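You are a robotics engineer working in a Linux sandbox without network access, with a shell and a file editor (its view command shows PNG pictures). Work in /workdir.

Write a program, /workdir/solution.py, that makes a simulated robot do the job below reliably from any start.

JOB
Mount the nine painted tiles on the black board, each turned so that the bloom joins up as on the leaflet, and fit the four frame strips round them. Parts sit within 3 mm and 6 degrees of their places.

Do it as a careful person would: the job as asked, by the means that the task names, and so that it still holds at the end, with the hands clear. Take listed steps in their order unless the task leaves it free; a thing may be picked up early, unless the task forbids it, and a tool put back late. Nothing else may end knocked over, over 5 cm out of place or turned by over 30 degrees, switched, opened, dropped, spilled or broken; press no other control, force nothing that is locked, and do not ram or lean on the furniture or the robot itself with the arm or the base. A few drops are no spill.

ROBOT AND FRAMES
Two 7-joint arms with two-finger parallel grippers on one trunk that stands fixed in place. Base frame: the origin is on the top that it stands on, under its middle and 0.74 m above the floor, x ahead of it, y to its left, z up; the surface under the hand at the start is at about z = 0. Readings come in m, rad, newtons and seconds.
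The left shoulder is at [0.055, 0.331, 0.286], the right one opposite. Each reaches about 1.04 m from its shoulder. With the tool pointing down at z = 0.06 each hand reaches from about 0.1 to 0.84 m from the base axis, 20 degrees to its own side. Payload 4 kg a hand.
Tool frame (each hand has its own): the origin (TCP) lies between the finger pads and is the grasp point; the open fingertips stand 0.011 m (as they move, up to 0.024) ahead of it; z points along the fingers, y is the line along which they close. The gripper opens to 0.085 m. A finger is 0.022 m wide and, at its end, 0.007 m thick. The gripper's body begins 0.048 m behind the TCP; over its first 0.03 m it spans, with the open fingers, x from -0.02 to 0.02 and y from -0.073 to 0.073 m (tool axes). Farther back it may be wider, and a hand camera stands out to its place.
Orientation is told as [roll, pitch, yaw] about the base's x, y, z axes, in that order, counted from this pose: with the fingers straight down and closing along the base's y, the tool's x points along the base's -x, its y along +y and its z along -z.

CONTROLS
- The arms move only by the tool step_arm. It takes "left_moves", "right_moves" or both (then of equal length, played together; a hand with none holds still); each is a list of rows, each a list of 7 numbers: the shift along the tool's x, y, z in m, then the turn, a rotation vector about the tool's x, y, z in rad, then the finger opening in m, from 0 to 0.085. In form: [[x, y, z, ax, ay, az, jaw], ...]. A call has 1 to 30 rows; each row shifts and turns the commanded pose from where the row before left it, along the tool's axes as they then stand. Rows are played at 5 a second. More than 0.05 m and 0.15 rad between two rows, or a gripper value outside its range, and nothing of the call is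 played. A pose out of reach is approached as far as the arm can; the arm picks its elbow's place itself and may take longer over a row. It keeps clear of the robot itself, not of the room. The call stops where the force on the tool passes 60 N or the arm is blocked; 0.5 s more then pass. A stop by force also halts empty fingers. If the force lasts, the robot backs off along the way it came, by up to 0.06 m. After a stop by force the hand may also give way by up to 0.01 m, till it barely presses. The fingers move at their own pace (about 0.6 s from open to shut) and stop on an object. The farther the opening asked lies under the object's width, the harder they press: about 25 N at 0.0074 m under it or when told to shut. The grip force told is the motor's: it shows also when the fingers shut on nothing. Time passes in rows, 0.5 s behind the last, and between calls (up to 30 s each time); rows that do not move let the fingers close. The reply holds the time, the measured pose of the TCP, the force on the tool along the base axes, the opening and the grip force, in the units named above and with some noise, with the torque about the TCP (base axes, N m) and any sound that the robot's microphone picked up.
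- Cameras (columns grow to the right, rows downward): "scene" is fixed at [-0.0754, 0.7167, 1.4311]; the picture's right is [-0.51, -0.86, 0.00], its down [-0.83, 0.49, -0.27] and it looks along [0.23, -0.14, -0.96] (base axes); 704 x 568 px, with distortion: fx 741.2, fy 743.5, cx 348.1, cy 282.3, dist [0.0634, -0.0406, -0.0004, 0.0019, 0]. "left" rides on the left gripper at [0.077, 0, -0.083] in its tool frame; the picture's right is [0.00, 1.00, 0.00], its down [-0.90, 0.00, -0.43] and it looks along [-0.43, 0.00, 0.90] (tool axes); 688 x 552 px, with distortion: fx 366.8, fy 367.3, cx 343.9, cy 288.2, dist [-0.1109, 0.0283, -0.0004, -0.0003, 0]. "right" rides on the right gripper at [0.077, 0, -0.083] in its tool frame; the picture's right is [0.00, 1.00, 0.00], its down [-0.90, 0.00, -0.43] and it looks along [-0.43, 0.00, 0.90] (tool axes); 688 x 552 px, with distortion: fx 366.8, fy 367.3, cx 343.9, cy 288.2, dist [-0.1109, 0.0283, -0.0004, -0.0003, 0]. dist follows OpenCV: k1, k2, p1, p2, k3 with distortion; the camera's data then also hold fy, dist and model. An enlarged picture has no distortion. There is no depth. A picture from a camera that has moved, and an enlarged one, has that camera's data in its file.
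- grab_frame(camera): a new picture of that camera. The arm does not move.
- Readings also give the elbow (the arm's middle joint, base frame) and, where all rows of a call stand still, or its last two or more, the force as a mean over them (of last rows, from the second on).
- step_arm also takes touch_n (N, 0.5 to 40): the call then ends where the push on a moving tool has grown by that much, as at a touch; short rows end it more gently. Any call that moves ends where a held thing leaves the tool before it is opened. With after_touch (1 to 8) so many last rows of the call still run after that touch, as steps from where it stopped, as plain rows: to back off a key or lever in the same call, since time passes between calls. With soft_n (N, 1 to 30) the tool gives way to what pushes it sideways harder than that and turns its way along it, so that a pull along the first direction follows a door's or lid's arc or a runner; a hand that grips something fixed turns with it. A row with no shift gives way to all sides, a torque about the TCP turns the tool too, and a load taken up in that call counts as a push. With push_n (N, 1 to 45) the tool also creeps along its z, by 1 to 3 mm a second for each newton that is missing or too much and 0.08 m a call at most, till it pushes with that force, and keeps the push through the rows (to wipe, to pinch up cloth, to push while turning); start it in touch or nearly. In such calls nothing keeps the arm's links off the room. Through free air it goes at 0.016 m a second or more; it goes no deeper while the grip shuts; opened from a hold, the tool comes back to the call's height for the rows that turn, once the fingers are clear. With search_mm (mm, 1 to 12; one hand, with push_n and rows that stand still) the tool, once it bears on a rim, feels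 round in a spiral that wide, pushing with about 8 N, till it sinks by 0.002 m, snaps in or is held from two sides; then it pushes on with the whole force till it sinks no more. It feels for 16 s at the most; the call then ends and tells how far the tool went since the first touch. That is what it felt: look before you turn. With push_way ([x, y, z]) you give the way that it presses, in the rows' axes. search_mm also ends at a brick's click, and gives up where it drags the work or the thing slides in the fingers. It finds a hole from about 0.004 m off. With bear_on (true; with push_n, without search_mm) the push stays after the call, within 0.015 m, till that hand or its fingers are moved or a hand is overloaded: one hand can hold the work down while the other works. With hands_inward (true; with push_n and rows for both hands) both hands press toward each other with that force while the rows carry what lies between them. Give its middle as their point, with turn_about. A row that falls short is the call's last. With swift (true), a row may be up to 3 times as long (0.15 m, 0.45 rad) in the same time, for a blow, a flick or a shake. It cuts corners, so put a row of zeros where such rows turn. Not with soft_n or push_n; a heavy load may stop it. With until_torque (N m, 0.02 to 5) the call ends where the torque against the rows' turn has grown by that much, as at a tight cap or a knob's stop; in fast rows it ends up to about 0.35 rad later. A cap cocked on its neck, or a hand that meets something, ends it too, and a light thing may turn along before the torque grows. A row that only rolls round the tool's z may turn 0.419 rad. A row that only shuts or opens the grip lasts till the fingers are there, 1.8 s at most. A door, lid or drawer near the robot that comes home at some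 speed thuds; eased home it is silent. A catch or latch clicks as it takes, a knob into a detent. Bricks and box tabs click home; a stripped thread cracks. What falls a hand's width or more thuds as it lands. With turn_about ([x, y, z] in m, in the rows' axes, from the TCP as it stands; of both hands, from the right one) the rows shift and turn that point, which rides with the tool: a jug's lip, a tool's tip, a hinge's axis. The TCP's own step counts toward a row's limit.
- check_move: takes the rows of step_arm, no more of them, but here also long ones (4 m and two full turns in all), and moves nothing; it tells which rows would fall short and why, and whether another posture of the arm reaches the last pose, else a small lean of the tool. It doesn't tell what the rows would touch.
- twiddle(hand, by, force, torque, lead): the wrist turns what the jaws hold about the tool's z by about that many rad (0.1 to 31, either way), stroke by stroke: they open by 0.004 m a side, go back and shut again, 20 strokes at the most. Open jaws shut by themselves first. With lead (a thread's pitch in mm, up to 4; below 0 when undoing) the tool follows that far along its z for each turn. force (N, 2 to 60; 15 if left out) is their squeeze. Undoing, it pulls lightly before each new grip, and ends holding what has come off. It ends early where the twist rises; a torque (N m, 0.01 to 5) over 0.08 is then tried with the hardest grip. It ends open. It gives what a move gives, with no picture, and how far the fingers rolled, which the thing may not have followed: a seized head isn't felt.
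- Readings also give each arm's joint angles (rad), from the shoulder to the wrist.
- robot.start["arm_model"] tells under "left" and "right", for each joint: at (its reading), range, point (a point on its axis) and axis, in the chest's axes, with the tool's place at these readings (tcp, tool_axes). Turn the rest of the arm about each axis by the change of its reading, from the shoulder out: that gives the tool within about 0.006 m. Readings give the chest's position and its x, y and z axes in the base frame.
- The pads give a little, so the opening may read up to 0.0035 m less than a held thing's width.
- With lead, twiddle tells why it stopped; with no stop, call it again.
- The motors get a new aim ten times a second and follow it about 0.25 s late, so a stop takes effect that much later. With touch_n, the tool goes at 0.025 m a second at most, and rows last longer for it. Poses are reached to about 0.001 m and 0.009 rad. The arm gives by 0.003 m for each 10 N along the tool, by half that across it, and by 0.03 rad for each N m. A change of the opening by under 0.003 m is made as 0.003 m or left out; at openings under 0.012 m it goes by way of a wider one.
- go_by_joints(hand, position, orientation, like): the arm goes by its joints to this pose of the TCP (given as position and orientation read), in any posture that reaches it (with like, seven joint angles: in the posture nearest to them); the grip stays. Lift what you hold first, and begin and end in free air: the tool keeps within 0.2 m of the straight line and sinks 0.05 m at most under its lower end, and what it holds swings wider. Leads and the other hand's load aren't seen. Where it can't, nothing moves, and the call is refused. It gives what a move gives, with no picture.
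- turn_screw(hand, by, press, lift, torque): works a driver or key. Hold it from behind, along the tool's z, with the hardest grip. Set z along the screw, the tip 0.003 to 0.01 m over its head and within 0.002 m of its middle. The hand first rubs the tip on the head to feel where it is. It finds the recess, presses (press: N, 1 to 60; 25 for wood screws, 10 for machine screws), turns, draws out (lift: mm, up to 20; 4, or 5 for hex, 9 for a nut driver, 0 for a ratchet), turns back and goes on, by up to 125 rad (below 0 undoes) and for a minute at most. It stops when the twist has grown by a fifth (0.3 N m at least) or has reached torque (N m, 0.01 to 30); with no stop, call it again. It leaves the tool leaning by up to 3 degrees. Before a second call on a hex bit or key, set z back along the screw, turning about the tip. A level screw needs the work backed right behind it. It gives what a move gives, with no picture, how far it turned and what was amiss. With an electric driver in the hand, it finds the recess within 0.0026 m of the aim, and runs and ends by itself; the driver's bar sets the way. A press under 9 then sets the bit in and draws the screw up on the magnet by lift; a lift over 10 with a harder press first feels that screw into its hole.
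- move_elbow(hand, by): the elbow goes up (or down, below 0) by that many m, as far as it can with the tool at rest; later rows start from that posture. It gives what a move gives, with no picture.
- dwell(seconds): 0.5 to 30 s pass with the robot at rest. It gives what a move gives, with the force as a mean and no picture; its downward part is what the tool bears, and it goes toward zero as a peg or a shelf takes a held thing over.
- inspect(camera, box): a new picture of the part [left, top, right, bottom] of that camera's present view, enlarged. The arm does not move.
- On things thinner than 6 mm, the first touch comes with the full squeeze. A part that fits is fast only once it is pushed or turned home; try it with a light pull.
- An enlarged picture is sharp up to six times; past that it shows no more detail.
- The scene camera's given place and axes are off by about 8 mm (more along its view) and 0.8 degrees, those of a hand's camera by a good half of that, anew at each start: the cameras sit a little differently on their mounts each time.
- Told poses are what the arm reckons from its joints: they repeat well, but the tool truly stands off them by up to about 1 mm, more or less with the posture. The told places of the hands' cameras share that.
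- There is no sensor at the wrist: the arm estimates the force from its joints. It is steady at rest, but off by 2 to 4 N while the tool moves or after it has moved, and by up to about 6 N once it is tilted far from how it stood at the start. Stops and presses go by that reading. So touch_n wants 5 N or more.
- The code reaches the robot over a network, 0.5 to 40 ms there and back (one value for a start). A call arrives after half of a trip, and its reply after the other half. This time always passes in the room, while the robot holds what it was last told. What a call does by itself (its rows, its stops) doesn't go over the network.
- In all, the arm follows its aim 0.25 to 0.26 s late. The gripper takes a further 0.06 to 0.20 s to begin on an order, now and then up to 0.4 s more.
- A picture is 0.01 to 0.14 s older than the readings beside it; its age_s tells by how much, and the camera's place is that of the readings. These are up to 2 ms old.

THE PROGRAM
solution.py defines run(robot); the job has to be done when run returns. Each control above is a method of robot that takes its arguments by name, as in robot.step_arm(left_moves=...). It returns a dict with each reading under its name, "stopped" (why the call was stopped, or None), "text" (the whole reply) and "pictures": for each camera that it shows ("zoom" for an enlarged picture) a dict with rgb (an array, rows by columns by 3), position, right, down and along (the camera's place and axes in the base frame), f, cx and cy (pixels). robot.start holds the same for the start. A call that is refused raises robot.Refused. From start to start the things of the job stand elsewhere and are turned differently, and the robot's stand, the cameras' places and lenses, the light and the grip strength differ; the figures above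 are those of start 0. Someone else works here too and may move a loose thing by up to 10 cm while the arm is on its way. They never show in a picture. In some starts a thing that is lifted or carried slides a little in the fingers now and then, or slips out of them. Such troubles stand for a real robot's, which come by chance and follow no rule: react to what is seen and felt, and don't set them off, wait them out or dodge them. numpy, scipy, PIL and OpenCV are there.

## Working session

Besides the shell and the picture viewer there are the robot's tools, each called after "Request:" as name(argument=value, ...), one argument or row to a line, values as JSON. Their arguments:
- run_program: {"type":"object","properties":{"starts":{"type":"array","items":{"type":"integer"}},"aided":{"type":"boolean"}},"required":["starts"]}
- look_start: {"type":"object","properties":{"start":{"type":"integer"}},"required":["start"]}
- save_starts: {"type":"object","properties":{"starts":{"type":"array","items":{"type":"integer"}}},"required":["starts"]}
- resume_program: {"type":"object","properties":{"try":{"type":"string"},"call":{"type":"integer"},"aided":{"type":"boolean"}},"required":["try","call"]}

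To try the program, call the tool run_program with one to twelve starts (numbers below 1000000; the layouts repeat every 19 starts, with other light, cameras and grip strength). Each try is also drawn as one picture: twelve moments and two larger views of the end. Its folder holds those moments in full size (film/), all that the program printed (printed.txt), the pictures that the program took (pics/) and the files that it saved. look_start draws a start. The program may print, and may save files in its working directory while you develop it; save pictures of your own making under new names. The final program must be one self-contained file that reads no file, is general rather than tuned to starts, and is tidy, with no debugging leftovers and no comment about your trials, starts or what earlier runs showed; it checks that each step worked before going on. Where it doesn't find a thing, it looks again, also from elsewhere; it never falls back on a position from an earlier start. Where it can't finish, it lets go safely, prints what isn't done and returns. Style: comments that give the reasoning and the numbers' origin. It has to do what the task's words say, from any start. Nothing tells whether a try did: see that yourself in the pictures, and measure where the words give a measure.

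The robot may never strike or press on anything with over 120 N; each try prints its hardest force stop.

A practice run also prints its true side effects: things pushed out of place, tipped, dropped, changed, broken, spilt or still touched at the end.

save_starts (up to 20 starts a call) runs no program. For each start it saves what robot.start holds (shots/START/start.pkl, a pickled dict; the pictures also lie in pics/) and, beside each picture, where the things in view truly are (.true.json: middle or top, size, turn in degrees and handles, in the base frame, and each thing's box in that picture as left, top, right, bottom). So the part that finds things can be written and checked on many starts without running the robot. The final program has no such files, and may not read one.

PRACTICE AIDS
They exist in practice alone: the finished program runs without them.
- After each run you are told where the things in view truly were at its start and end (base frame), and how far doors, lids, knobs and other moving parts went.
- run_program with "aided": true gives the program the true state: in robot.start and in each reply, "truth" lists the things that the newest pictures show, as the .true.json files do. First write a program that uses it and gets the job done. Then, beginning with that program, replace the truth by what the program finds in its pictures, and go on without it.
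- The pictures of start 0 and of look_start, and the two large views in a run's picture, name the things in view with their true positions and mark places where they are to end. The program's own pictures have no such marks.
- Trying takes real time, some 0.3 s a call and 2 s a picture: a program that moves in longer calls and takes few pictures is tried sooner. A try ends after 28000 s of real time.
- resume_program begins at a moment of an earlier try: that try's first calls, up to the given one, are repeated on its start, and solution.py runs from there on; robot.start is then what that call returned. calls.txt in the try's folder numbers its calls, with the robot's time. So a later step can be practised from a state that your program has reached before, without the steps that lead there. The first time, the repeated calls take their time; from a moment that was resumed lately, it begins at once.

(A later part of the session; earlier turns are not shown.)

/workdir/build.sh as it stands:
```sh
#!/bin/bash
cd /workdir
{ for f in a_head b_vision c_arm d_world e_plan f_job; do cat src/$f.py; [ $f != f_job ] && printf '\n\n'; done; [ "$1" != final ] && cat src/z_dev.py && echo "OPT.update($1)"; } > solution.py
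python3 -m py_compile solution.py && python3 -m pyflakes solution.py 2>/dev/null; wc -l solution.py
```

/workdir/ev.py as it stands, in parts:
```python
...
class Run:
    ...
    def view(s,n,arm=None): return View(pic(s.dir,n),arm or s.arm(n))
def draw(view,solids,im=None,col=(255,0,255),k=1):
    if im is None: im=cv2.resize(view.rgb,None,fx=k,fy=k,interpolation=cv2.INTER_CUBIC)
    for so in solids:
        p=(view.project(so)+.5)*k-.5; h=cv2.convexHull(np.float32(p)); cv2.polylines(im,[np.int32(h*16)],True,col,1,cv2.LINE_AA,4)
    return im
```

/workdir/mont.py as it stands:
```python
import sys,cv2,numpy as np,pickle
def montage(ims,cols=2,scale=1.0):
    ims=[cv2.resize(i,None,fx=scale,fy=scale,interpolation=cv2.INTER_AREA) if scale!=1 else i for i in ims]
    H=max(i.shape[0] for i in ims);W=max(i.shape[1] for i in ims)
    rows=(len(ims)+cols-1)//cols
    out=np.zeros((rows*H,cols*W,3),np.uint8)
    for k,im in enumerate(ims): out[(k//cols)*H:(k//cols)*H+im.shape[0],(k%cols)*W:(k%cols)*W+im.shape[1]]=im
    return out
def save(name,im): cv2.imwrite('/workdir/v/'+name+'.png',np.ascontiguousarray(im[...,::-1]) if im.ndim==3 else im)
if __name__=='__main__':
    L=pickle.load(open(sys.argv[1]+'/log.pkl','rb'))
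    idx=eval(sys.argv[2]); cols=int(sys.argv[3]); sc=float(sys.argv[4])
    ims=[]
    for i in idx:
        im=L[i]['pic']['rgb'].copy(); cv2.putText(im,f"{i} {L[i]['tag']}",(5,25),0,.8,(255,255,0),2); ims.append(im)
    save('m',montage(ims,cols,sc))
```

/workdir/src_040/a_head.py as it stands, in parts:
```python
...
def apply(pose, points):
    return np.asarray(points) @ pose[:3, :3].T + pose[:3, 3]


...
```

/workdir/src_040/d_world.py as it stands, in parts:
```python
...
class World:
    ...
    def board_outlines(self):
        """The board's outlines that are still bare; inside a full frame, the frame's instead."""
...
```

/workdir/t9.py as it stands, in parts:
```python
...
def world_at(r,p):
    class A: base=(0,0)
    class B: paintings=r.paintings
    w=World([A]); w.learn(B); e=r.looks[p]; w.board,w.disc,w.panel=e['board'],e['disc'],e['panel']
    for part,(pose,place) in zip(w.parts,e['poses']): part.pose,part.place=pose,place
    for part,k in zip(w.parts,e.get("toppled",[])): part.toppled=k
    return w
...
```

Request:
run_program(
  starts=[100000,100001,100002,100003,100004,100005,100006,100007,100008,100009],
)

```text
start 100000: the program ran to its end; ended at 918 s after 612 calls; force stops 0; side effects: none; picture: runs/040_start100000/film.png
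truly, at the start (base frame, m): black mounting board middle [0.368, -0.01, 0.018], turned -90.0 degrees; blue bloom tile middle [0.363, 0.353, 0.01], turned 162.0 degrees; purple bloom tile middle [0.255, 0.326, 0.01], turned 16.0 degrees; pink bloom tile middle [0.496, 0.369, 0.01], turned -110.0 degrees; teal bloom tile middle [0.444, 0.251, 0.01], turned -73.0 degrees; white bloom tile middle [0.166, 0.259, 0.01], turned -131.0 degrees; red bloom tile middle [0.128, 0.111, 0.01], turned 174.0 degrees; green bloom tile middle [0.349, 0.269, 0.01], turned 96.0 degrees; yellow bloom tile middle [0.33, 0.171, 0.01], turned 163.0 degrees; orange bloom tile middle [0.424, 0.16, 0.01], turned -38.0 degrees; oak frame strip middle [0.436, -0.18, 0.011], turned 172.0 degrees; oak frame strip middle [0.362, -0.237, 0.011], turned -179.0 degrees; oak frame strip middle [0.302, -0.298, 0.011], turned -9.0 degrees; oak frame strip middle [0.386, -0.44, 0.011], turned -168.0 degrees; leaflet middle [0.677, 0.006, 0.133], turned -89.0 degrees; painted clock face middle [0.358, -0.535, 0.048], turned -90.0 degrees
truly, at the end (base frame, m): black mounting board middle [0.368, -0.01, 0.018], turned -90.0 degrees; blue bloom tile middle [0.302, 0.056, 0.023], turned -90.0 degrees; purple bloom tile middle [0.302, -0.01, 0.023], turned -90.0 degrees; pink bloom tile middle [0.302, -0.076, 0.023], turned -90.0 degrees; teal bloom tile middle [0.368, 0.056, 0.023], turned -90.0 degrees; white bloom tile middle [0.367, -0.01, 0.023], turned -90.0 degrees; red bloom tile middle [0.369, -0.076, 0.023], turned -90.0 degrees; green bloom tile middle [0.434, 0.056, 0.023], turned -90.0 degrees; yellow bloom tile middle [0.434, -0.01, 0.023], turned -90.0 degrees; orange bloom tile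 middle [0.434, -0.076, 0.023], turned -90.0 degrees; oak frame strip middle [0.481, -0.01, 0.024], turned -90.0 degrees; oak frame strip middle [0.368, 0.102, 0.024], turned 0.0 degrees; oak frame strip middle [0.255, -0.01, 0.024], turned 90.0 degrees; oak frame strip middle [0.368, -0.123, 0.024], turned 180.0 degrees; painted clock face middle [0.358, -0.535, 0.048], turned -90.0 degrees; face rest middle [0.358, -0.535, 0.023], turned -90.0 degrees
Trouble: the left arm did not arrive: stopped in row 8 (left hand): the held thing left the tool; the commanded pose is now the measured one
Trouble: the right arm did not arrive: stopped in row 7 (right hand): the held thing left the tool; the commanded pose is now the measured one
Trouble: the right arm did not arrive: stopped in row 29 (right hand): the held thing left the tool; the commanded pose is now the measured one

start 100001: the program ran to its end; ended at 609 s after 447 calls; force stops 0; side effects: none; picture: runs/040_start100001/film.png
truly, at the start (base frame, m): black mounting board middle [0.35, -0.06, 0.018], turned -93.0 degrees; blue bloom tile middle [0.296, 0.399, 0.01], turned 153.0 degrees; purple bloom tile middle [0.388, 0.37, 0.01], turned -29.0 degrees; pink bloom tile middle [0.288, 0.309, 0.01], turned -40.0 degrees; teal bloom tile middle [0.127, -0.087, 0.01], turned 175.0 degrees; white bloom tile middle [0.403, 0.268, 0.01], turned 49.0 degrees; red bloom tile middle [0.443, 0.14, 0.01], turned -104.0 degrees; green bloom tile middle [0.356, 0.15, 0.01], turned -92.0 degrees; yellow bloom tile middle [0.619, 0.24, 0.01], turned -83.0 degrees; orange bloom tile middle [0.172, 0.148, 0.01], turned -41.0 degrees; oak frame strip middle [0.312, -0.246, 0.011], turned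 -1.0 degrees; oak frame strip middle [0.308, -0.289, 0.011], turned -177.0 degrees; oak frame strip middle [0.238, -0.368, 0.011], turned 11.0 degrees; oak frame strip middle [0.279, -0.459, 0.011], turned 172.0 degrees; leaflet middle [0.613, -0.11, 0.133], turned -94.0 degrees
truly, at the end (base frame, m): black mounting board middle [0.35, -0.06, 0.018], turned -93.0 degrees; blue bloom tile middle [0.288, 0.01, 0.023], turned -93.0 degrees; purple bloom tile middle [0.285, -0.057, 0.023], turned -93.0 degrees; pink bloom tile middle [0.282, -0.122, 0.023], turned -92.0 degrees; teal bloom tile middle [0.354, 0.007, 0.023], turned -93.0 degrees; white bloom tile middle [0.35, -0.06, 0.023], turned -93.0 degrees; red bloom tile middle [0.347, -0.125, 0.023], turned -93.0 degrees; green bloom tile middle [0.42, 0.003, 0.023], turned -92.0 degrees; yellow bloom tile middle [0.416, -0.062, 0.023], turned -93.0 degrees; orange bloom tile middle [0.413, -0.129, 0.023], turned -93.0 degrees; oak frame strip middle [0.345, -0.173, 0.024], turned 177.0 degrees; oak frame strip middle [0.463, -0.066, 0.024], turned -93.0 degrees; oak frame strip middle [0.237, -0.053, 0.024], turned 87.0 degrees; oak frame strip middle [0.357, 0.053, 0.024], turned -3.0 degrees; painted clock face middle [0.308, -0.585, 0.048], turned -90.0 degrees; face rest middle [0.308, -0.585, 0.023], turned -90.0 degrees

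start 100002: the program ran to its end; ended at 682 s after 475 calls; force stops 0; side effects: none; picture: runs/040_start100002/film.png
truly, at the start (base frame, m): black mounting board middle [0.242, -0.081, 0.018], turned 177.0 degrees; blue bloom tile middle [0.323, 0.298, 0.01], turned 93.0 degrees; purple bloom tile middle [0.538, 0.349, 0.01], turned 34.0 degrees; pink bloom tile middle [0.087, 0.195, 0.01], turned 109.0 degrees; teal bloom tile middle [0.439, -0.136, 0.01], turned -105.0 degrees; white bloom tile middle [0.436, 0.203, 0.01], turned 33.0 degrees; red bloom tile middle [0.522, 0.031, 0.01], turned 170.0 degrees; green bloom tile middle [0.222, 0.369, 0.01], turned -177.0 degrees; yellow bloom tile middle [0.259, 0.181, 0.01], turned 93.0 degrees; orange bloom tile middle [0.269, 0.099, 0.01], turned -87.0 degrees; oak frame strip middle [0.349, -0.247, 0.011], turned 1.0 degrees; oak frame strip middle [0.366, -0.29, 0.011], turned 177.0 degrees; oak frame strip middle [0.358, -0.339, 0.011], turned -1.0 degrees; oak frame strip middle [0.399, -0.395, 0.011], turned -173.0 degrees; leaflet middle [0.671, -0.09, 0.133], turned -89.0 degrees
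truly, at the end (base frame, m): black mounting board middle [0.242, -0.081, 0.018], turned 177.0 degrees; blue bloom tile middle [0.18, -0.012, 0.023], turned -93.0 degrees; purple bloom tile middle [0.176, -0.078, 0.023], turned -93.0 degrees; pink bloom tile middle [0.174, -0.144, 0.023], turned -93.0 degrees; teal bloom tile middle [0.245, -0.015, 0.023], turned -93.0 degrees; white bloom tile middle [0.242, -0.081, 0.023], turned -93.0 degrees; red bloom tile middle [0.239, -0.148, 0.023], turned -93.0 degrees; green bloom tile middle [0.312, -0.019, 0.023], turned -92.0 degrees; yellow bloom tile middle [0.308, -0.085, 0.023], turned -93.0 degrees; orange bloom tile middle [0.306, -0.149, 0.023], turned -93.0 degrees; oak frame strip middle [0.13, -0.076, 0.024], turned 87.0 degrees; oak frame strip middle [0.247, 0.032, 0.024], turned -3.0 degrees; oak frame strip middle [0.355, -0.086, 0.024], turned -92.0 degrees; oak frame strip middle [0.237, -0.194, 0.024], turned 177.0 degrees; painted clock face middle [0.358, -0.585, 0.048], turned -90.0 degrees; face rest middle [0.358, -0.585, 0.023], turned -90.0 degrees
Trouble: the jaws did not close on the tile for row 3, column 1

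start 100003: the program ran to its end; ended at 657 s after 472 calls; force stops 0; side effects: none; picture: runs/040_start100003/film.png
truly, at the start (base frame, m): black mounting board middle [0.4, -0.069, 0.018], turned -93.0 degrees; blue bloom tile middle [0.392, 0.267, 0.01], turned -48.0 degrees; purple bloom tile middle [0.538, 0.313, 0.01], turned 84.0 degrees; pink bloom tile middle [0.296, 0.309, 0.01], turned 17.0 degrees; teal bloom tile middle [0.276, 0.192, 0.01], turned -24.0 degrees; white bloom tile middle [0.083, 0.148, 0.01], turned 140.0 degrees; red bloom tile middle [0.294, 0.407, 0.01], turned -179.0 degrees; green bloom tile middle [0.211, 0.054, 0.01], turned -19.0 degrees; yellow bloom tile middle [0.425, 0.368, 0.01], turned 64.0 degrees; orange bloom tile middle [0.165, 0.289, 0.01], turned -144.0 degrees; oak frame strip middle [0.306, -0.23, 0.011], turned 0.0 degrees; oak frame strip middle [0.338, -0.298, 0.011], turned -177.0 degrees; oak frame strip middle [0.385, -0.364, 0.011], turned 175.0 degrees; oak frame strip middle [0.413, -0.479, 0.011], turned -169.0 degrees; leaflet middle [0.668, -0.024, 0.133], turned -94.0 degrees
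truly, at the end (base frame, m): black mounting board middle [0.4, -0.069, 0.018], turned -93.0 degrees; blue bloom tile middle [0.339, 0.0, 0.023], turned -93.0 degrees; purple bloom tile middle [0.334, -0.065, 0.023], turned -93.0 degrees; pink bloom tile middle [0.331, -0.131, 0.023], turned -93.0 degrees; teal bloom tile middle [0.404, -0.003, 0.023], turned -93.0 degrees; white bloom tile middle [0.401, -0.069, 0.023], turned -93.0 degrees; red bloom tile middle [0.397, -0.134, 0.023], turned -93.0 degrees; green bloom tile middle [0.47, -0.006, 0.023], turned -93.0 degrees; yellow bloom tile middle [0.467, -0.072, 0.023], turned -94.0 degrees; orange bloom tile middle [0.464, -0.137, 0.023], turned -93.0 degrees; oak frame strip middle [0.288, -0.062, 0.024], turned 87.0 degrees; oak frame strip middle [0.407, 0.044, 0.024], turned -3.0 degrees; oak frame strip middle [0.513, -0.075, 0.024], turned -93.0 degrees; oak frame strip middle [0.395, -0.181, 0.024], turned 177.0 degrees; painted clock face middle [0.358, -0.585, 0.048], turned -90.0 degrees; face rest middle [0.358, -0.585, 0.023], turned -90.0 degrees
Trouble: the left arm did not arrive: stopped in row 14 (left hand): the held thing left the tool; the commanded pose is now the measured one

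start 100004: the program ran to its end; ended at 603 s after 429 calls; force stops 0; side effects: none; picture: runs/040_start100004/film.png
truly, at the start (base frame, m): black mounting board middle [0.362, -0.074, 0.018], turned -84.0 degrees; blue bloom tile middle [0.375, 0.403, 0.01], turned 108.0 degrees; purple bloom tile middle [0.572, 0.36, 0.01], turned 144.0 degrees; pink bloom tile middle [0.348, 0.26, 0.01], turned -35.0 degrees; teal bloom tile middle [0.547, 0.231, 0.01], turned 6.0 degrees; white bloom tile middle [0.089, 0.232, 0.01], turned -145.0 degrees; red bloom tile middle [0.439, 0.13, 0.01], turned 167.0 degrees; green bloom tile middle [0.281, 0.366, 0.01], turned 133.0 degrees; yellow bloom tile middle [0.364, 0.124, 0.01], turned -89.0 degrees; orange bloom tile middle [0.158, 0.09, 0.01], turned 0.0 degrees; oak frame strip middle [0.358, -0.235, 0.011], turned 0.0 degrees; oak frame strip middle [0.328, -0.29, 0.011], turned 0.0 degrees; oak frame strip middle [0.358, -0.339, 0.011], turned -1.0 degrees; oak frame strip middle [0.225, -0.418, 0.011], turned -179.0 degrees; leaflet middle [0.663, -0.066, 0.133], turned -90.0 degrees; painted clock face middle [0.358, -0.585, 0.048], turned -90.0 degrees
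truly, at the end (base frame, m): black mounting board middle [0.362, -0.074, 0.018], turned -84.0 degrees; blue bloom tile middle [0.29, -0.015, 0.023], turned -84.0 degrees; purple bloom tile middle [0.297, -0.082, 0.023], turned -84.0 degrees; pink bloom tile middle [0.303, -0.146, 0.023], turned -84.0 degrees; teal bloom tile middle [0.355, -0.008, 0.023], turned -84.0 degrees; white bloom tile middle [0.363, -0.075, 0.023], turned -84.0 degrees; red bloom tile middle [0.37, -0.139, 0.023], turned -84.0 degrees; green bloom tile middle [0.421, -0.002, 0.023], turned -84.0 degrees; yellow bloom tile middle [0.428, -0.067, 0.023], turned -84.0 degrees; orange bloom tile middle [0.435, -0.132, 0.023], turned -84.0 degrees; oak frame strip middle [0.374, -0.186, 0.024], turned -174.0 degrees; oak frame strip middle [0.35, 0.038, 0.024], turned 6.0 degrees; oak frame strip middle [0.25, -0.085, 0.024], turned 96.0 degrees; oak frame strip middle [0.474, -0.062, 0.024], turned -84.0 degrees; painted clock face middle [0.358, -0.585, 0.048], turned -90.0 degrees; face rest middle [0.358, -0.585, 0.023], turned -90.0 degrees

start 100005: the program ran to its end; ended at 849 s after 579 calls; force stops 0; side effects: none; picture: runs/040_start100005/film.png
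truly, at the start (base frame, m): black mounting board middle [0.389, -0.001, 0.018], turned -89.0 degrees; blue bloom tile middle [0.136, 0.129, 0.01], turned 11.0 degrees; purple bloom tile middle [0.464, 0.42, 0.01], turned 11.0 degrees; pink bloom tile middle [0.251, 0.185, 0.01], turned -91.0 degrees; teal bloom tile middle [0.526, 0.322, 0.01], turned -116.0 degrees; white bloom tile middle [0.5, 0.19, 0.01], turned 80.0 degrees; red bloom tile middle [0.268, 0.363, 0.01], turned 31.0 degrees; green bloom tile middle [0.189, -0.021, 0.01], turned 174.0 degrees; yellow bloom tile middle [0.416, 0.315, 0.01], turned 2.0 degrees; orange bloom tile middle [0.142, 0.259, 0.01], turned -173.0 degrees; oak frame strip middle [0.427, -0.175, 0.011], turned -4.0 degrees; oak frame strip middle [0.375, -0.228, 0.011], turned -179.0 degrees; oak frame strip middle [0.418, -0.28, 0.011], turned -4.0 degrees; oak frame strip middle [0.315, -0.406, 0.011], turned -167.0 degrees; leaflet middle [0.679, -0.115, 0.133], turned -88.0 degrees
truly, at the end (base frame, m): black mounting board middle [0.389, -0.001, 0.018], turned -89.0 degrees; blue bloom tile middle [0.322, 0.063, 0.023], turned -89.0 degrees; purple bloom tile middle [0.324, -0.002, 0.023], turned -89.0 degrees; pink bloom tile middle [0.324, -0.068, 0.023], turned -90.0 degrees; teal bloom tile middle [0.388, 0.065, 0.023], turned -89.0 degrees; white bloom tile middle [0.39, -0.001, 0.023], turned -89.0 degrees; red bloom tile middle [0.39, -0.067, 0.023], turned -89.0 degrees; green bloom tile middle [0.455, 0.066, 0.023], turned -89.0 degrees; yellow bloom tile middle [0.455, 0.0, 0.023], turned -89.0 degrees; orange bloom tile middle [0.456, -0.066, 0.023], turned -89.0 degrees; oak frame strip middle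 [0.391, -0.114, 0.024], turned -179.0 degrees; oak frame strip middle [0.277, -0.003, 0.024], turned 91.0 degrees; oak frame strip middle [0.502, 0.001, 0.024], turned -89.0 degrees; oak frame strip middle [0.387, 0.111, 0.024], turned 1.0 degrees; painted clock face middle [0.358, -0.535, 0.048], turned -90.0 degrees; face rest middle [0.358, -0.535, 0.023], turned -90.0 degrees
Trouble: the left arm did not arrive: stopped in row 11 (left hand): the held thing left the tool; the commanded pose is now the measured one
Trouble: the board is not where it was
Trouble: the right arm did not arrive: stopped in row 8 (right hand): the held thing left the tool; the commanded pose is now the measured one

start 100006: the program ran to its end; ended at 685 s after 469 calls; force stops 0; side effects: none; picture: runs/040_start100006/film.png
truly, at the start (base frame, m): black mounting board middle [0.245, 0.148, 0.018], turned 7.0 degrees; blue bloom tile middle [0.436, 0.453, 0.01], turned -159.0 degrees; purple bloom tile middle [0.561, 0.521, 0.01], turned -31.0 degrees; pink bloom tile middle [0.169, 0.421, 0.01], turned 22.0 degrees; teal bloom tile middle [0.517, 0.331, 0.01], turned 169.0 degrees; white bloom tile middle [0.141, 0.562, 0.01], turned 105.0 degrees; red bloom tile middle [0.319, 0.586, 0.01], turned 91.0 degrees; green bloom tile middle [0.357, 0.439, 0.01], turned 91.0 degrees; yellow bloom tile middle [0.438, 0.355, 0.01], turned 170.0 degrees; orange bloom tile middle [0.638, 0.397, 0.01], turned 138.0 degrees; oak frame strip middle [0.357, -0.171, 0.011], turned -19.0 degrees; oak frame strip middle [0.304, -0.049, 0.011], turned -5.0 degrees; oak frame strip middle [0.473, 0.106, 0.011], turned -94.0 degrees; oak frame strip middle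 [0.352, -0.285, 0.011], turned -4.0 degrees; leaflet middle [0.642, 0.024, 0.133], turned -100.0 degrees
truly, at the end (base frame, m): black mounting board middle [0.245, 0.148, 0.018], turned 7.0 degrees; blue bloom tile middle [0.172, 0.207, 0.023], turned -83.0 degrees; purple bloom tile middle [0.18, 0.14, 0.023], turned -83.0 degrees; pink bloom tile middle [0.188, 0.075, 0.023], turned -83.0 degrees; teal bloom tile middle [0.238, 0.214, 0.023], turned -83.0 degrees; white bloom tile middle [0.246, 0.148, 0.023], turned -83.0 degrees; red bloom tile middle [0.253, 0.083, 0.023], turned -83.0 degrees; green bloom tile middle [0.303, 0.222, 0.023], turned -82.0 degrees; yellow bloom tile middle [0.311, 0.157, 0.023], turned -83.0 degrees; orange bloom tile middle [0.319, 0.091, 0.023], turned -83.0 degrees; oak frame strip middle [0.259, 0.036, 0.024], turned -173.0 degrees; oak frame strip middle [0.358, 0.162, 0.024], turned -83.0 degrees; oak frame strip middle [0.232, 0.261, 0.024], turned 7.0 degrees; clock movement middle [0.268, -0.775, 0.025], turned -84.0 degrees; pin holder middle [0.403, -0.833, 0.013], turned -90.0 degrees; leaflet middle [0.647, -0.61, 0.133], turned -90.0 degrees

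start 100007: the program ran to its end; ended at 685 s after 456 calls; force stops 0; side effects: none; picture: runs/040_start100007/film.png
truly, at the start (base frame, m): black mounting board middle [0.326, 0.069, 0.018], turned 178.0 degrees; blue bloom tile middle [0.14, 0.174, 0.01], turned 116.0 degrees; purple bloom tile middle [0.373, 0.39, 0.01], turned 92.0 degrees; pink bloom tile middle [0.395, 0.465, 0.01], turned -14.0 degrees; teal bloom tile middle [0.49, 0.383, 0.01], turned -17.0 degrees; white bloom tile middle [0.234, 0.394, 0.01], turned -169.0 degrees; red bloom tile middle [0.501, 0.252, 0.01], turned 75.0 degrees; green bloom tile middle [0.103, 0.456, 0.01], turned -146.0 degrees; yellow bloom tile middle [0.528, 0.482, 0.01], turned -62.0 degrees; orange bloom tile middle [0.255, 0.285, 0.01], turned -159.0 degrees; oak frame strip middle [0.363, -0.09, 0.011], turned -1.0 degrees; oak frame strip middle [0.381, -0.14, 0.011], turned -177.0 degrees; oak frame strip middle [0.358, -0.189, 0.011], turned -1.0 degrees; oak frame strip middle [0.236, -0.241, 0.011], turned 6.0 degrees; leaflet middle [0.666, 0.193, 0.133], turned -92.0 degrees
truly, at the end (base frame, m): black mounting board middle [0.326, 0.069, 0.018], turned 178.0 degrees; blue bloom tile middle [0.263, 0.137, 0.023], turned -92.0 degrees; purple bloom tile middle [0.26, 0.071, 0.023], turned -91.0 degrees; pink bloom tile middle [0.257, 0.006, 0.023], turned -92.0 degrees; teal bloom tile middle [0.329, 0.135, 0.023], turned -92.0 degrees; white bloom tile middle [0.326, 0.07, 0.023], turned -92.0 degrees; red bloom tile middle [0.323, 0.004, 0.023], turned -92.0 degrees; green bloom tile middle [0.395, 0.132, 0.023], turned -92.0 degrees; yellow bloom tile middle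 [0.392, 0.067, 0.023], turned -92.0 degrees; orange bloom tile middle [0.39, 0.0, 0.023], turned -92.0 degrees; oak frame strip middle [0.439, 0.065, 0.024], turned -92.0 degrees; oak frame strip middle [0.213, 0.073, 0.024], turned 88.0 degrees; oak frame strip middle [0.331, 0.182, 0.024], turned -2.0 degrees; oak frame strip middle [0.322, -0.044, 0.024], turned 178.0 degrees; clock movement middle [0.268, -0.825, 0.025], turned -84.0 degrees; painted clock face middle [0.358, -0.435, 0.048], turned -90.0 degrees

start 100008: the program ran to its end; ended at 786 s after 538 calls; force stops 0; side effects: none; picture: runs/040_start100008/film.png
truly, at the start (base frame, m): black mounting board middle [0.412, 0.018, 0.018], turned -90.0 degrees; blue bloom tile middle [0.346, 0.264, 0.01], turned 50.0 degrees; purple bloom tile middle [0.158, 0.277, 0.01], turned -66.0 degrees; pink bloom tile middle [0.193, 0.465, 0.01], turned -16.0 degrees; teal bloom tile middle [0.252, 0.303, 0.01], turned 94.0 degrees; white bloom tile middle [0.559, 0.395, 0.01], turned -93.0 degrees; red bloom tile middle [0.443, 0.253, 0.01], turned 21.0 degrees; green bloom tile middle [0.443, 0.501, 0.01], turned -20.0 degrees; yellow bloom tile middle [0.161, 0.036, 0.01], turned 176.0 degrees; orange bloom tile middle [0.342, 0.413, 0.01], turned 110.0 degrees; oak frame strip middle [0.335, -0.133, 0.011], turned -2.0 degrees; oak frame strip middle [0.23, -0.224, 0.011], turned 176.0 degrees; oak frame strip middle [0.368, -0.405, 0.011], turned -6.0 degrees; oak frame strip middle [0.333, -0.308, 0.011], turned -171.0 degrees; leaflet middle [0.662, 0.131, 0.133], turned -91.0 degrees
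truly, at the end (base frame, m): black mounting board middle [0.412, 0.018, 0.018], turned -90.0 degrees; blue bloom tile middle [0.347, 0.084, 0.023], turned -90.0 degrees; purple bloom tile middle [0.347, 0.018, 0.023], turned -90.0 degrees; pink bloom tile middle [0.346, -0.048, 0.023], turned -90.0 degrees; teal bloom tile middle [0.413, 0.083, 0.023], turned -90.0 degrees; white bloom tile middle [0.413, 0.018, 0.023], turned -90.0 degrees; red bloom tile middle [0.412, -0.047, 0.023], turned -90.0 degrees; green bloom tile middle [0.478, 0.085, 0.023], turned -90.0 degrees; yellow bloom tile middle [0.479, 0.019, 0.023], turned -90.0 degrees; orange bloom tile middle [0.479, -0.047, 0.023], turned -90.0 degrees; oak frame strip middle [0.299, 0.018, 0.024], turned 90.0 degrees; oak frame strip middle [0.413, -0.094, 0.024], turned -180.0 degrees; oak frame strip middle [0.525, 0.018, 0.024], turned -90.0 degrees; oak frame strip middle [0.412, 0.131, 0.024], turned 0.0 degrees; painted clock face middle [0.358, -0.485, 0.048], turned -90.0 degrees; face rest middle [0.358, -0.485, 0.023], turned -90.0 degrees
Trouble: the board is not where it was

start 100009: the program ran to its end; ended at 802 s after 541 calls; force stops 0; side effects: none; picture: runs/040_start100009/film.png
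truly, at the start (base frame, m): black mounting board middle [0.234, 0.129, 0.018], turned -98.0 degrees; blue bloom tile middle [0.232, 0.333, 0.01], turned 65.0 degrees; purple bloom tile middle [0.371, 0.443, 0.01], turned 118.0 degrees; pink bloom tile middle [0.268, 0.458, 0.01], turned -159.0 degrees; teal bloom tile middle [0.447, 0.291, 0.01], turned -115.0 degrees; white bloom tile middle [0.268, 0.556, 0.01], turned 5.0 degrees; red bloom tile middle [0.493, 0.414, 0.01], turned 165.0 degrees; green bloom tile middle [0.076, 0.445, 0.01], turned 150.0 degrees; yellow bloom tile middle [0.36, 0.585, 0.01], turned 70.0 degrees; orange bloom tile middle [0.616, 0.461, 0.01], turned 136.0 degrees; oak frame strip middle [0.358, -0.035, 0.011], turned 0.0 degrees; oak frame strip middle [0.348, -0.077, 0.011], turned 0.0 degrees; oak frame strip middle [0.406, -0.124, 0.011], turned -4.0 degrees; oak frame strip middle [0.315, -0.231, 0.011], turned 148.0 degrees; leaflet middle [0.63, 0.135, 0.133], turned -84.0 degrees
truly, at the end (base frame, m): black mounting board middle [0.234, 0.129, 0.018], turned -98.0 degrees; blue bloom tile middle [0.178, 0.203, 0.023], turned -98.0 degrees; purple bloom tile middle [0.169, 0.138, 0.023], turned -98.0 degrees; pink bloom tile middle [0.158, 0.073, 0.023], turned -99.0 degrees; teal bloom tile middle [0.244, 0.194, 0.023], turned -98.0 degrees; white bloom tile middle [0.234, 0.129, 0.023], turned -98.0 degrees; red bloom tile middle [0.224, 0.064, 0.023], turned -99.0 degrees; green bloom tile middle [0.308, 0.184, 0.023], turned -98.0 degrees; yellow bloom tile middle [0.299, 0.12, 0.023], turned -98.0 degrees; orange bloom tile middle [0.29, 0.055, 0.023], turned -98.0 degrees; oak frame strip middle [0.345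, 0.112, 0.024], turned -98.0 degrees; oak frame strip middle [0.251, 0.24, 0.024], turned -8.0 degrees; oak frame strip middle [0.218, 0.017, 0.024], turned 171.0 degrees; oak frame strip middle [0.122, 0.145, 0.024], turned 81.0 degrees; clock movement middle [0.268, -0.775, 0.025], turned -84.0 degrees; pin holder middle [0.403, -0.833, 0.013], turned -90.0 degrees
Trouble: the jaws did not close on the tile for row 3, column 1
```

```bash
cd /workdir && python3 - <<'E'
import cv2,glob,os,numpy as np
from mont import save
def last(run,k=1): return sorted(glob.glob(f'runs/{run}/pics/*.png'),key=lambda f:int(os.path.basename(f).split('_')[0]))[-k]
ims=[cv2.imread(last(f'040_start{s}'))[...,::-1] for s in range(100000,100010)]
ims=[cv2.resize(i[30:430,144:544],(300,300),interpolation=cv2.INTER_AREA) for i in ims]
save('m',np.vstack([np.hstack(ims[:5]),np.hstack(ims[5:])]))
E
grep -n -B3 -A3 "board False" runs/03[5-9]*/dev.txt | cut -c1-200 | head -40; tail -5 runs/040_start100008/calls.txt | cut -c1-200
```

```text
runs/037_start337/dev.txt-279-[1088 p238 1048s]   board True (325.4 -95.3 -0.4 | -78.5 -0.0 0.0) true(326 -95 18 | -79 t0) [0, 22]/[0, 22]
runs/037_start337/dev.txt-280-[1094 p238 1050s]   lower 0.2 -0.1 0.2|3 -5 -3 > -0.3 0.1 -0.3|1 -6 -5 
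runs/037_start337/dev.txt-281-[1095 p239 1051s]   inhand (436.0 -72.2 27.6 | -78.3 0.2 0.1) true(437 -72 27 | -78 t0) g (-0.1 -0.1 24.2 | 180.0 -0.0 -0.0) [68, 30]/[72, 32]
runs/037_start337/dev.txt:282:[1099 p240 1053s]   board False (325.4 -95.3 -0.4 | -78.5 -0.0 0.0) true(326 -95 18 | -79 t0) [12, 3]/[14, 14]
runs/037_start337/dev.txt-283-[1099 p240 1053s]   track strip3 True 0 (435.9 -72.1 23.6 | -78.4 -0.0 0.0) true(437 -72 24 | -78 t0) [107, 30]/[107, 32]
runs/037_start337/dev.txt-284-[1099 p240 1053s]   SEAT strip3 True ['(-0.6 -0.1 0.0 | 0.1 -0.0 0.0)']
runs/037_start337/dev.txt-285-[1105 p240 1056s] PLAN strip4 True right (0.0 0.0 24.5 | 180.0 -0.0 0.0) 0.036 2 (214.7 -117.8 23.6 | 101.5 -0.0 0.0) lift [0. 0.]
534 778.1 s grab_frame
535 778.8 s check_move
536 784.5 s step_arm
537 784.6 s check_move
538 785.9 s step_arm
```

View /workdir/v/m.png

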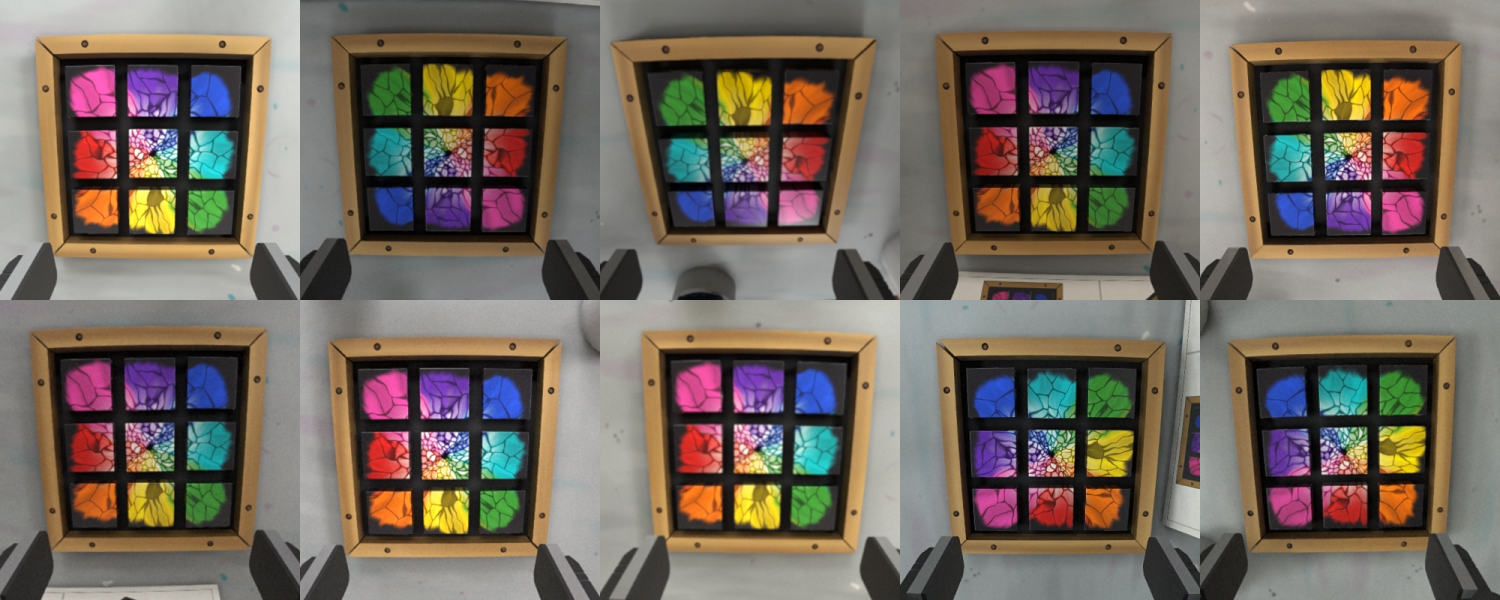

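```bash
cd /workdir && ./build.sh
```

```text
1936 solution.py
```

Request:
run_program(
  starts=[100005,100008],
  aided=true,
)

```text
start 100005: the program ran to its end; ended at 899 s after 648 calls; force stops 0; side effects: none; picture: runs/041_start100005/film.png
truly, at the start (base frame, m): black mounting board middle [0.389, -0.001, 0.018], turned -89.0 degrees; blue bloom tile middle [0.136, 0.129, 0.01], turned 11.0 degrees; purple bloom tile middle [0.464, 0.42, 0.01], turned 11.0 degrees; pink bloom tile middle [0.251, 0.185, 0.01], turned -91.0 degrees; teal bloom tile middle [0.526, 0.322, 0.01], turned -116.0 degrees; white bloom tile middle [0.5, 0.19, 0.01], turned 80.0 degrees; red bloom tile middle [0.268, 0.363, 0.01], turned 31.0 degrees; green bloom tile middle [0.189, -0.021, 0.01], turned 174.0 degrees; yellow bloom tile middle [0.416, 0.315, 0.01], turned 2.0 degrees; orange bloom tile middle [0.142, 0.259, 0.01], turned -173.0 degrees; oak frame strip middle [0.427, -0.175, 0.011], turned -4.0 degrees; oak frame strip middle [0.375, -0.228, 0.011], turned -179.0 degrees; oak frame strip middle [0.418, -0.28, 0.011], turned -4.0 degrees; oak frame strip middle [0.315, -0.406, 0.011], turned -167.0 degrees; leaflet middle [0.679, -0.115, 0.133], turned -88.0 degrees
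truly, at the end (base frame, m): black mounting board middle [0.389, -0.001, 0.018], turned -89.0 degrees; blue bloom tile middle [0.322, 0.064, 0.023], turned -89.0 degrees; purple bloom tile middle [0.323, -0.002, 0.023], turned -89.0 degrees; pink bloom tile middle [0.324, -0.068, 0.023], turned -89.0 degrees; teal bloom tile middle [0.389, 0.065, 0.023], turned -89.0 degrees; white bloom tile middle [0.389, -0.001, 0.023], turned -89.0 degrees; red bloom tile middle [0.391, -0.067, 0.023], turned -89.0 degrees; green bloom tile middle [0.454, 0.066, 0.023], turned -89.0 degrees; yellow bloom tile middle [0.456, 0.0, 0.023], turned -89.0 degrees; orange bloom tile middle [0.456, -0.066, 0.023], turned -89.0 degrees; oak frame strip middle [0.391, -0.114, 0.024], turned -179.0 degrees; oak frame strip middle [0.387, 0.112, 0.024], turned 1.0 degrees; oak frame strip middle [0.502, 0.0, 0.024], turned -89.0 degrees; oak frame strip middle [0.276, -0.003, 0.024], turned 91.0 degrees; painted clock face middle [0.358, -0.535, 0.048], turned -90.0 degrees; face rest middle [0.358, -0.535, 0.023], turned -90.0 degrees
Trouble: the left arm did not arrive: stopped in row 9 (left hand): the held thing left the tool; the commanded pose is now the measured one
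Trouble: the left arm did not arrive: stopped in row 12 (left hand): the held thing left the tool; the commanded pose is now the measured one
Trouble: the jaws did not close on the tile for row 3, column 1
Trouble: the left arm did not arrive: stopped in row 9 (left hand): the held thing left the tool; the commanded pose is now the measured one
Trouble: the right arm did not arrive: stopped in row 17 (right hand): the held thing left the tool; the commanded pose is now the measured one
Trouble: the right arm did not arrive: stopped in row 6 (right hand): the held thing left the tool; the commanded pose is now the measured one

start 100008: the program ran to its end; ended at 742 s after 510 calls; force stops 0; side effects: none; picture: runs/041_start100008/film.png
truly, at the start (base frame, m): black mounting board middle [0.412, 0.018, 0.018], turned -90.0 degrees; blue bloom tile middle [0.346, 0.264, 0.01], turned 50.0 degrees; purple bloom tile middle [0.158, 0.277, 0.01], turned -66.0 degrees; pink bloom tile middle [0.193, 0.465, 0.01], turned -16.0 degrees; teal bloom tile middle [0.252, 0.303, 0.01], turned 94.0 degrees; white bloom tile middle [0.559, 0.395, 0.01], turned -93.0 degrees; red bloom tile middle [0.443, 0.253, 0.01], turned 21.0 degrees; green bloom tile middle [0.443, 0.501, 0.01], turned -20.0 degrees; yellow bloom tile middle [0.161, 0.036, 0.01], turned 176.0 degrees; orange bloom tile middle [0.342, 0.413, 0.01], turned 110.0 degrees; oak frame strip middle [0.335, -0.133, 0.011], turned -2.0 degrees; oak frame strip middle [0.23, -0.224, 0.011], turned 176.0 degrees; oak frame strip middle [0.368, -0.405, 0.011], turned -6.0 degrees; oak frame strip middle [0.333, -0.308, 0.011], turned -171.0 degrees; leaflet middle [0.662, 0.131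, 0.133], turned -91.0 degrees
truly, at the end (base frame, m): black mounting board middle [0.412, 0.018, 0.018], turned -90.0 degrees; blue bloom tile middle [0.347, 0.084, 0.023], turned -90.0 degrees; purple bloom tile middle [0.346, 0.019, 0.023], turned -90.0 degrees; pink bloom tile middle [0.347, -0.048, 0.023], turned -90.0 degrees; teal bloom tile middle [0.412, 0.085, 0.023], turned -90.0 degrees; white bloom tile middle [0.412, 0.019, 0.023], turned -90.0 degrees; red bloom tile middle [0.412, -0.047, 0.023], turned -90.0 degrees; green bloom tile middle [0.479, 0.085, 0.023], turned -89.0 degrees; yellow bloom tile middle [0.478, 0.019, 0.023], turned -90.0 degrees; orange bloom tile middle [0.478, -0.048, 0.023], turned -90.0 degrees; oak frame strip middle [0.299, 0.018, 0.024], turned 90.0 degrees; oak frame strip middle [0.413, -0.094, 0.024], turned -180.0 degrees; oak frame strip middle [0.525, 0.018, 0.024], turned -90.0 degrees; oak frame strip middle [0.413, 0.131, 0.024], turned 0.0 degrees; painted clock face middle [0.358, -0.485, 0.048], turned -90.0 degrees; face rest middle [0.358, -0.485, 0.023], turned -90.0 degrees
Trouble: the board is not where it was
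```

```bash
cd /workdir && grep -B5 -A3 "board False" runs/041*/dev.txt | cut -d/ -f2- | cut -c1-200; cat t26.py | head -20; grep -n "def draw" -A12 *.py | head -30
```

```text
041_start100008/dev.txt-[434 p93 363s] PLAN strip4 True right (-20.0 0.0 24.5 | 180.0 -0.0 0.0) 0.036 0 (527.9 16.8 24.0 | -90.1 -0.0 0.0) lift [0. 0.]
041_start100008/dev.txt-[436 p94 364s]   track strip4 True 0 (374.0 -326.5 11.0 | -6.4 -0.0 0.0) true(374 -328 11 | -6 t0) [112, 32]/[123, 32]
041_start100008/dev.txt-[441 p94 366s]   lower 0.5 -0.2 -0.3|3 1 2 > -0.6 -0.1 -0.1|3 0 2 
041_start100008/dev.txt-[444 p95 368s]   inhand (374.2 -326.6 58.8 | -6.3 -0.2 -0.1) true(375 -328 59 | -6 t0) g (-20.6 0.2 23.9 | -179.9 -0.1 0.0) [62, 32]/[67, 32]
041_start100008/dev.txt-[446 p96 371s]   inhand (497.3 16.9 67.8 | -90.1 -0.1 0.2) true(498 16 68 | -90 t0) g (-20.7 0.3 23.8 | -179.9 -0.1 0.1) [43, 30]/[67, 32]
041_start100008/dev.txt:[446 p96 371s]   board False (414.9 17.0 -0.0 | -90.1 -0.0 0.0) true(412 18 18 | -90 t0) [8, 10]/[38, 20]
041_start100008/dev.txt-[446 p96 371s] TROUBLE in carry_out the board is not where it was
041_start100008/dev.txt-[449 p97 375s]   inhand (373.6 -326.7 57.9 | -6.5 -0.1 0.1) true(374 -328 58 | -6 t0) g (-20.5 0.2 23.9 | -179.9 -0.1 -0.0) [62, 32]/[67, 32]
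041_start100008/dev.txt-[454 p97 377s]   lower -0.5 0.1 -0.1|-3 0 -2 > 1.0 -0.2 3.1|-1 2 -2 touch
from t9 import *
r=Run(sys.argv[1]); ims=[]
for p in map(int,sys.argv[2:]):
    v=r.view(p); q=min(k for k in r.looks if k>p) if p<max(r.looks) else p; w=world_at(r,q)
    im=draw(v,[apply(o.pose,o.body) for o in w.others() if o.place is None]); cv2.putText(im,str(p),(50,70),0,1,(255,255,0),2)
    ims.append(cv2.resize(im[40:-40,40:-40],(620,497),interpolation=cv2.INTER_AREA))
while len(ims)%2: ims.append(ims[0]*0)
save('m',np.vstack([np.hstack(ims[i:i+2]) for i in range(0,len(ims),2)]))
ev.py:21:def draw(view,solids,im=None,col=(255,0,255),k=1):
ev.py-22-    if im is None: im=cv2.resize(view.rgb,None,fx=k,fy=k,interpolation=cv2.INTER_CUBIC)
ev.py-23-    for so in solids:
ev.py-24-        p=(view.project(so)+.5)*k-.5; h=cv2.convexHull(np.float32(p)); cv2.polylines(im,[np.int32(h*16)],True,col,1,cv2.LINE_AA,4)
ev.py-25-    return im
```

```bash
cd /workdir && grep -E "calib|board (True|False)|PLAN strip" runs/041_start100008/dev.txt | cut -c1-150 | (head -3; echo ...; tail -22); cat > t44.py <<'E'
from t9 import *
r=Run(sys.argv[1]); ims=[]
for p in map(int,sys.argv[2:]):
    v=r.view(p); q=min(k for k in r.looks if k>p); w=world_at(r,q)
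    im=draw(v,[apply(w.board,s) for _,g in w.board_outlines() for s in g]); cv2.putText(im,str(p),(50,70),0,1,(255,255,0),2)
    ims.append(im[20:-20,20:-20])
save('m',np.hstack(ims))
E
grep -n "def world_at" -A8 t9.py; python3 t44.py 041_start100008 90 96
```

```text
[67 p20 38s] calib left True (-0.2 5.5 9.1 | -0.5 -0.3 -0.1) board (413.6 17.6 0.6 | -90.2 -0.0 0.0) true(412 18 18 | -90 t0) [1691, 1716, 1322]/[1739
[88 p26 52s] calib right True (-1.2 2.4 -8.1 | -0.1 -0.2 0.3) board (411.8 19.2 -0.0 | -90.1 -0.0 0.0) true(412 18 18 | -90 t0) [1651, 1646, 1309]/[17
[109 p31 97s]   board True (413.0 17.4 -0.0 | -90.2 -0.0 0.0) true(412 18 18 | -90 t0) [47, 106, 70]/[53, 142, 107]
...
3:def world_at(r,p):
4-    class A: base=(0,0)
5-    class B: paintings=r.paintings
6-    w=World([A]); w.learn(B); e=r.looks[p]; w.board,w.disc,w.panel=e['board'],e['disc'],e['panel']
7-    for part,(pose,place) in zip(w.parts,e['poses']): part.pose,part.place=pose,place
8-    for part,k in zip(w.parts,e.get("toppled",[])): part.toppled=k
9-    return w
10-if __name__=="__main__":
11-  for key in sys.argv[1:]:
```

View /workdir/v/m.png

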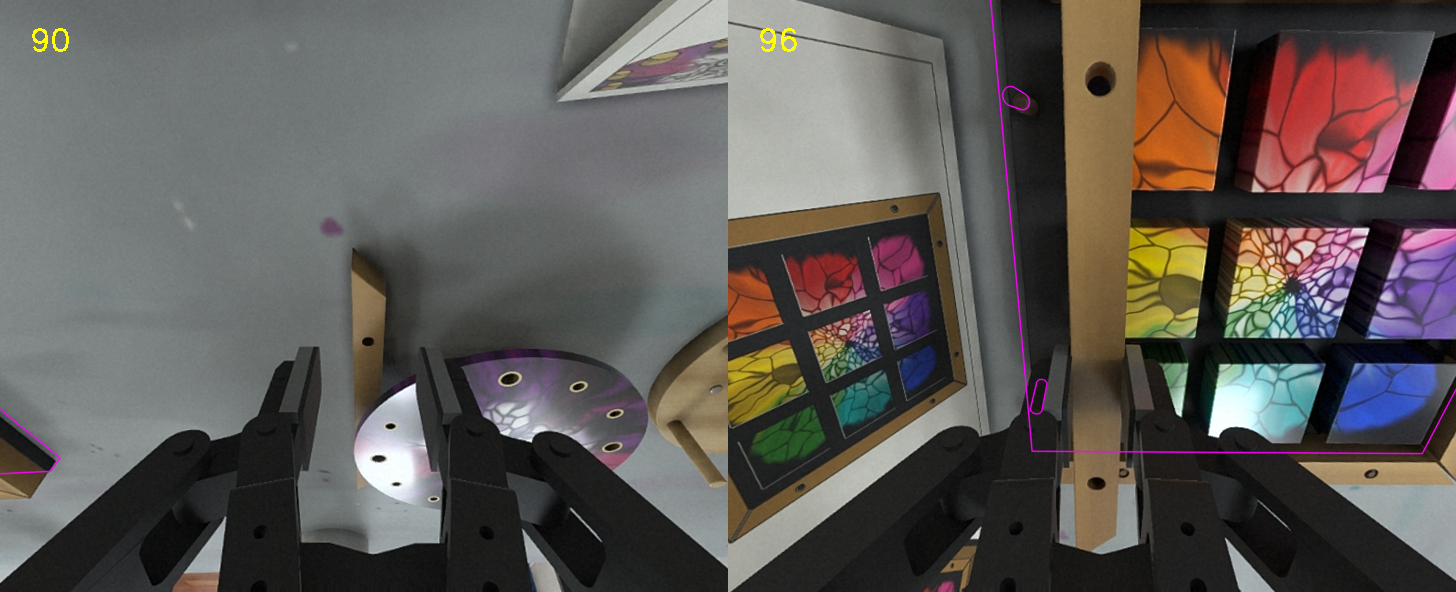

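```bash
cd /workdir && grep -E "calib|board (True|False)|PLAN strip" runs/041_start100008/dev.txt | cut -c1-140 | tail -24
```

```text
[293 p66 230s]   board True (411.6 18.5 -0.0 | -90.1 -0.0 0.0) true(412 18 18 | -90 t0) [113, 39, 89]/[116, 49, 95]
[304 p68 235s]   board True (411.5 18.7 -0.0 | -90.1 -0.0 0.0) true(412 18 18 | -90 t0) [187, 30, 117]/[191, 40, 131]
[323 p71 249s]   board True (413.7 17.4 -0.0 | -90.1 -0.0 0.0) true(412 18 18 | -90 t0) [65, 0, 41]/[66, 0, 57]
[334 p73 254s]   board True (413.9 17.3 -0.0 | -90.1 -0.0 0.0) true(412 18 18 | -90 t0) [148, 0, 81]/[149, 0, 117]
[335 p73 255s] PLAN strip1 True left (0.0 0.0 24.5 | 0.0 -0.0 0.0) 0.036 3 (413.6 -95.7 24.0 | 179.9 -0.0 0.0) lift [0. 0.]
[347 p76 263s]   board True (413.1 17.5 -0.0 | -90.1 -0.0 0.0) true(412 18 18 | -90 t0) [13, 22]/[13, 22]
[358 p78 269s]   board True (413.9 17.7 -0.0 | -90.1 -0.0 0.0) true(412 18 18 | -90 t0) [27, 24]/[29, 35]
[359 p78 272s] PLAN strip2 True left (0.0 0.0 24.5 | 0.0 -0.0 0.0) 0.026 2 (300.9 17.9 24.0 | 89.9 -0.0 0.0) lift [0. 0.]
[371 p81 280s]   board True (413.2 17.3 -0.0 | -90.0 -0.0 0.0) true(412 18 18 | -90 t0) [12, 22]/[12, 22]
[382 p83 287s]   board True (413.2 17.7 -0.0 | -90.1 -0.0 0.0) true(412 18 18 | -90 t0) [20, 18]/[28, 25]
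[383 p83 288s] PLAN strip3 True left (0.0 0.0 24.5 | 0.0 -0.0 0.0) 0.036 1 (413.4 130.7 24.0 | -0.1 -0.0 0.0) lift [0. 0.]
[395 p86 299s]   board True (413.4 17.3 -0.0 | -90.1 -0.0 0.0) true(412 18 18 | -90 t0) [12, 22]/[12, 22]
[406 p88 305s]   board True (414.9 17.0 -0.0 | -90.1 -0.0 0.0) true(412 18 18 | -90 t0) [20, 19]/[21, 20]
[406 p88 309s] PLAN strip4 True None
[409 p88 327s] PLAN strip4 False right (-106.1 0.0 25.1 | 0.0 -14.3 0.0) 0.030 None (420.4 -351.2 11.0 | 173.6 -0.0 0.0) lift [0.028 0.028]
[411 p89 332s] PLAN strip4 True None
[412 p89 348s] PLAN strip4 False right (106.1 -0.0 25.1 | 180.0 -14.3 0.0) 0.036 None (372.5 -326.6 11.0 | -6.2 -0.0 0.0) lift [0.028 0.028]
[434 p93 363s] PLAN strip4 True right (-20.0 0.0 24.5 | 180.0 -0.0 0.0) 0.036 0 (527.9 16.8 24.0 | -90.1 -0.0 0.0) lift [0. 0.]
[446 p96 371s]   board False (414.9 17.0 -0.0 | -90.1 -0.0 0.0) true(412 18 18 | -90 t0) [8, 10]/[38, 20]
[476 p103 401s]   board True (411.6 19.5 -0.0 | -90.1 -0.0 0.0) true(412 18 18 | -90 t0) [45, 40]/[47, 40]
[477 p103 402s] PLAN strip4 True right (0.0 0.0 24.5 | 0.0 -0.0 0.0) 0.036 0 (524.6 19.3 24.0 | -90.1 -0.0 0.0) lift [0. 0.]
[489 p106 410s]   board True (412.0 19.4 -0.0 | -90.1 -0.0 0.0) true(412 18 18 | -90 t0) [37, 20]/[37, 20]
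[500 p108 416s]   board True (412.0 19.4 -0.0 | -90.1 -0.0 0.0) true(412 18 18 | -90 t0) [0, 0]/[0, 0]
[503 p109 417s]   board True (411.8 19.2 -0.0 | -90.0 -0.0 0.0) true(412 18 18 | -90 t0) [206]/[208]
```

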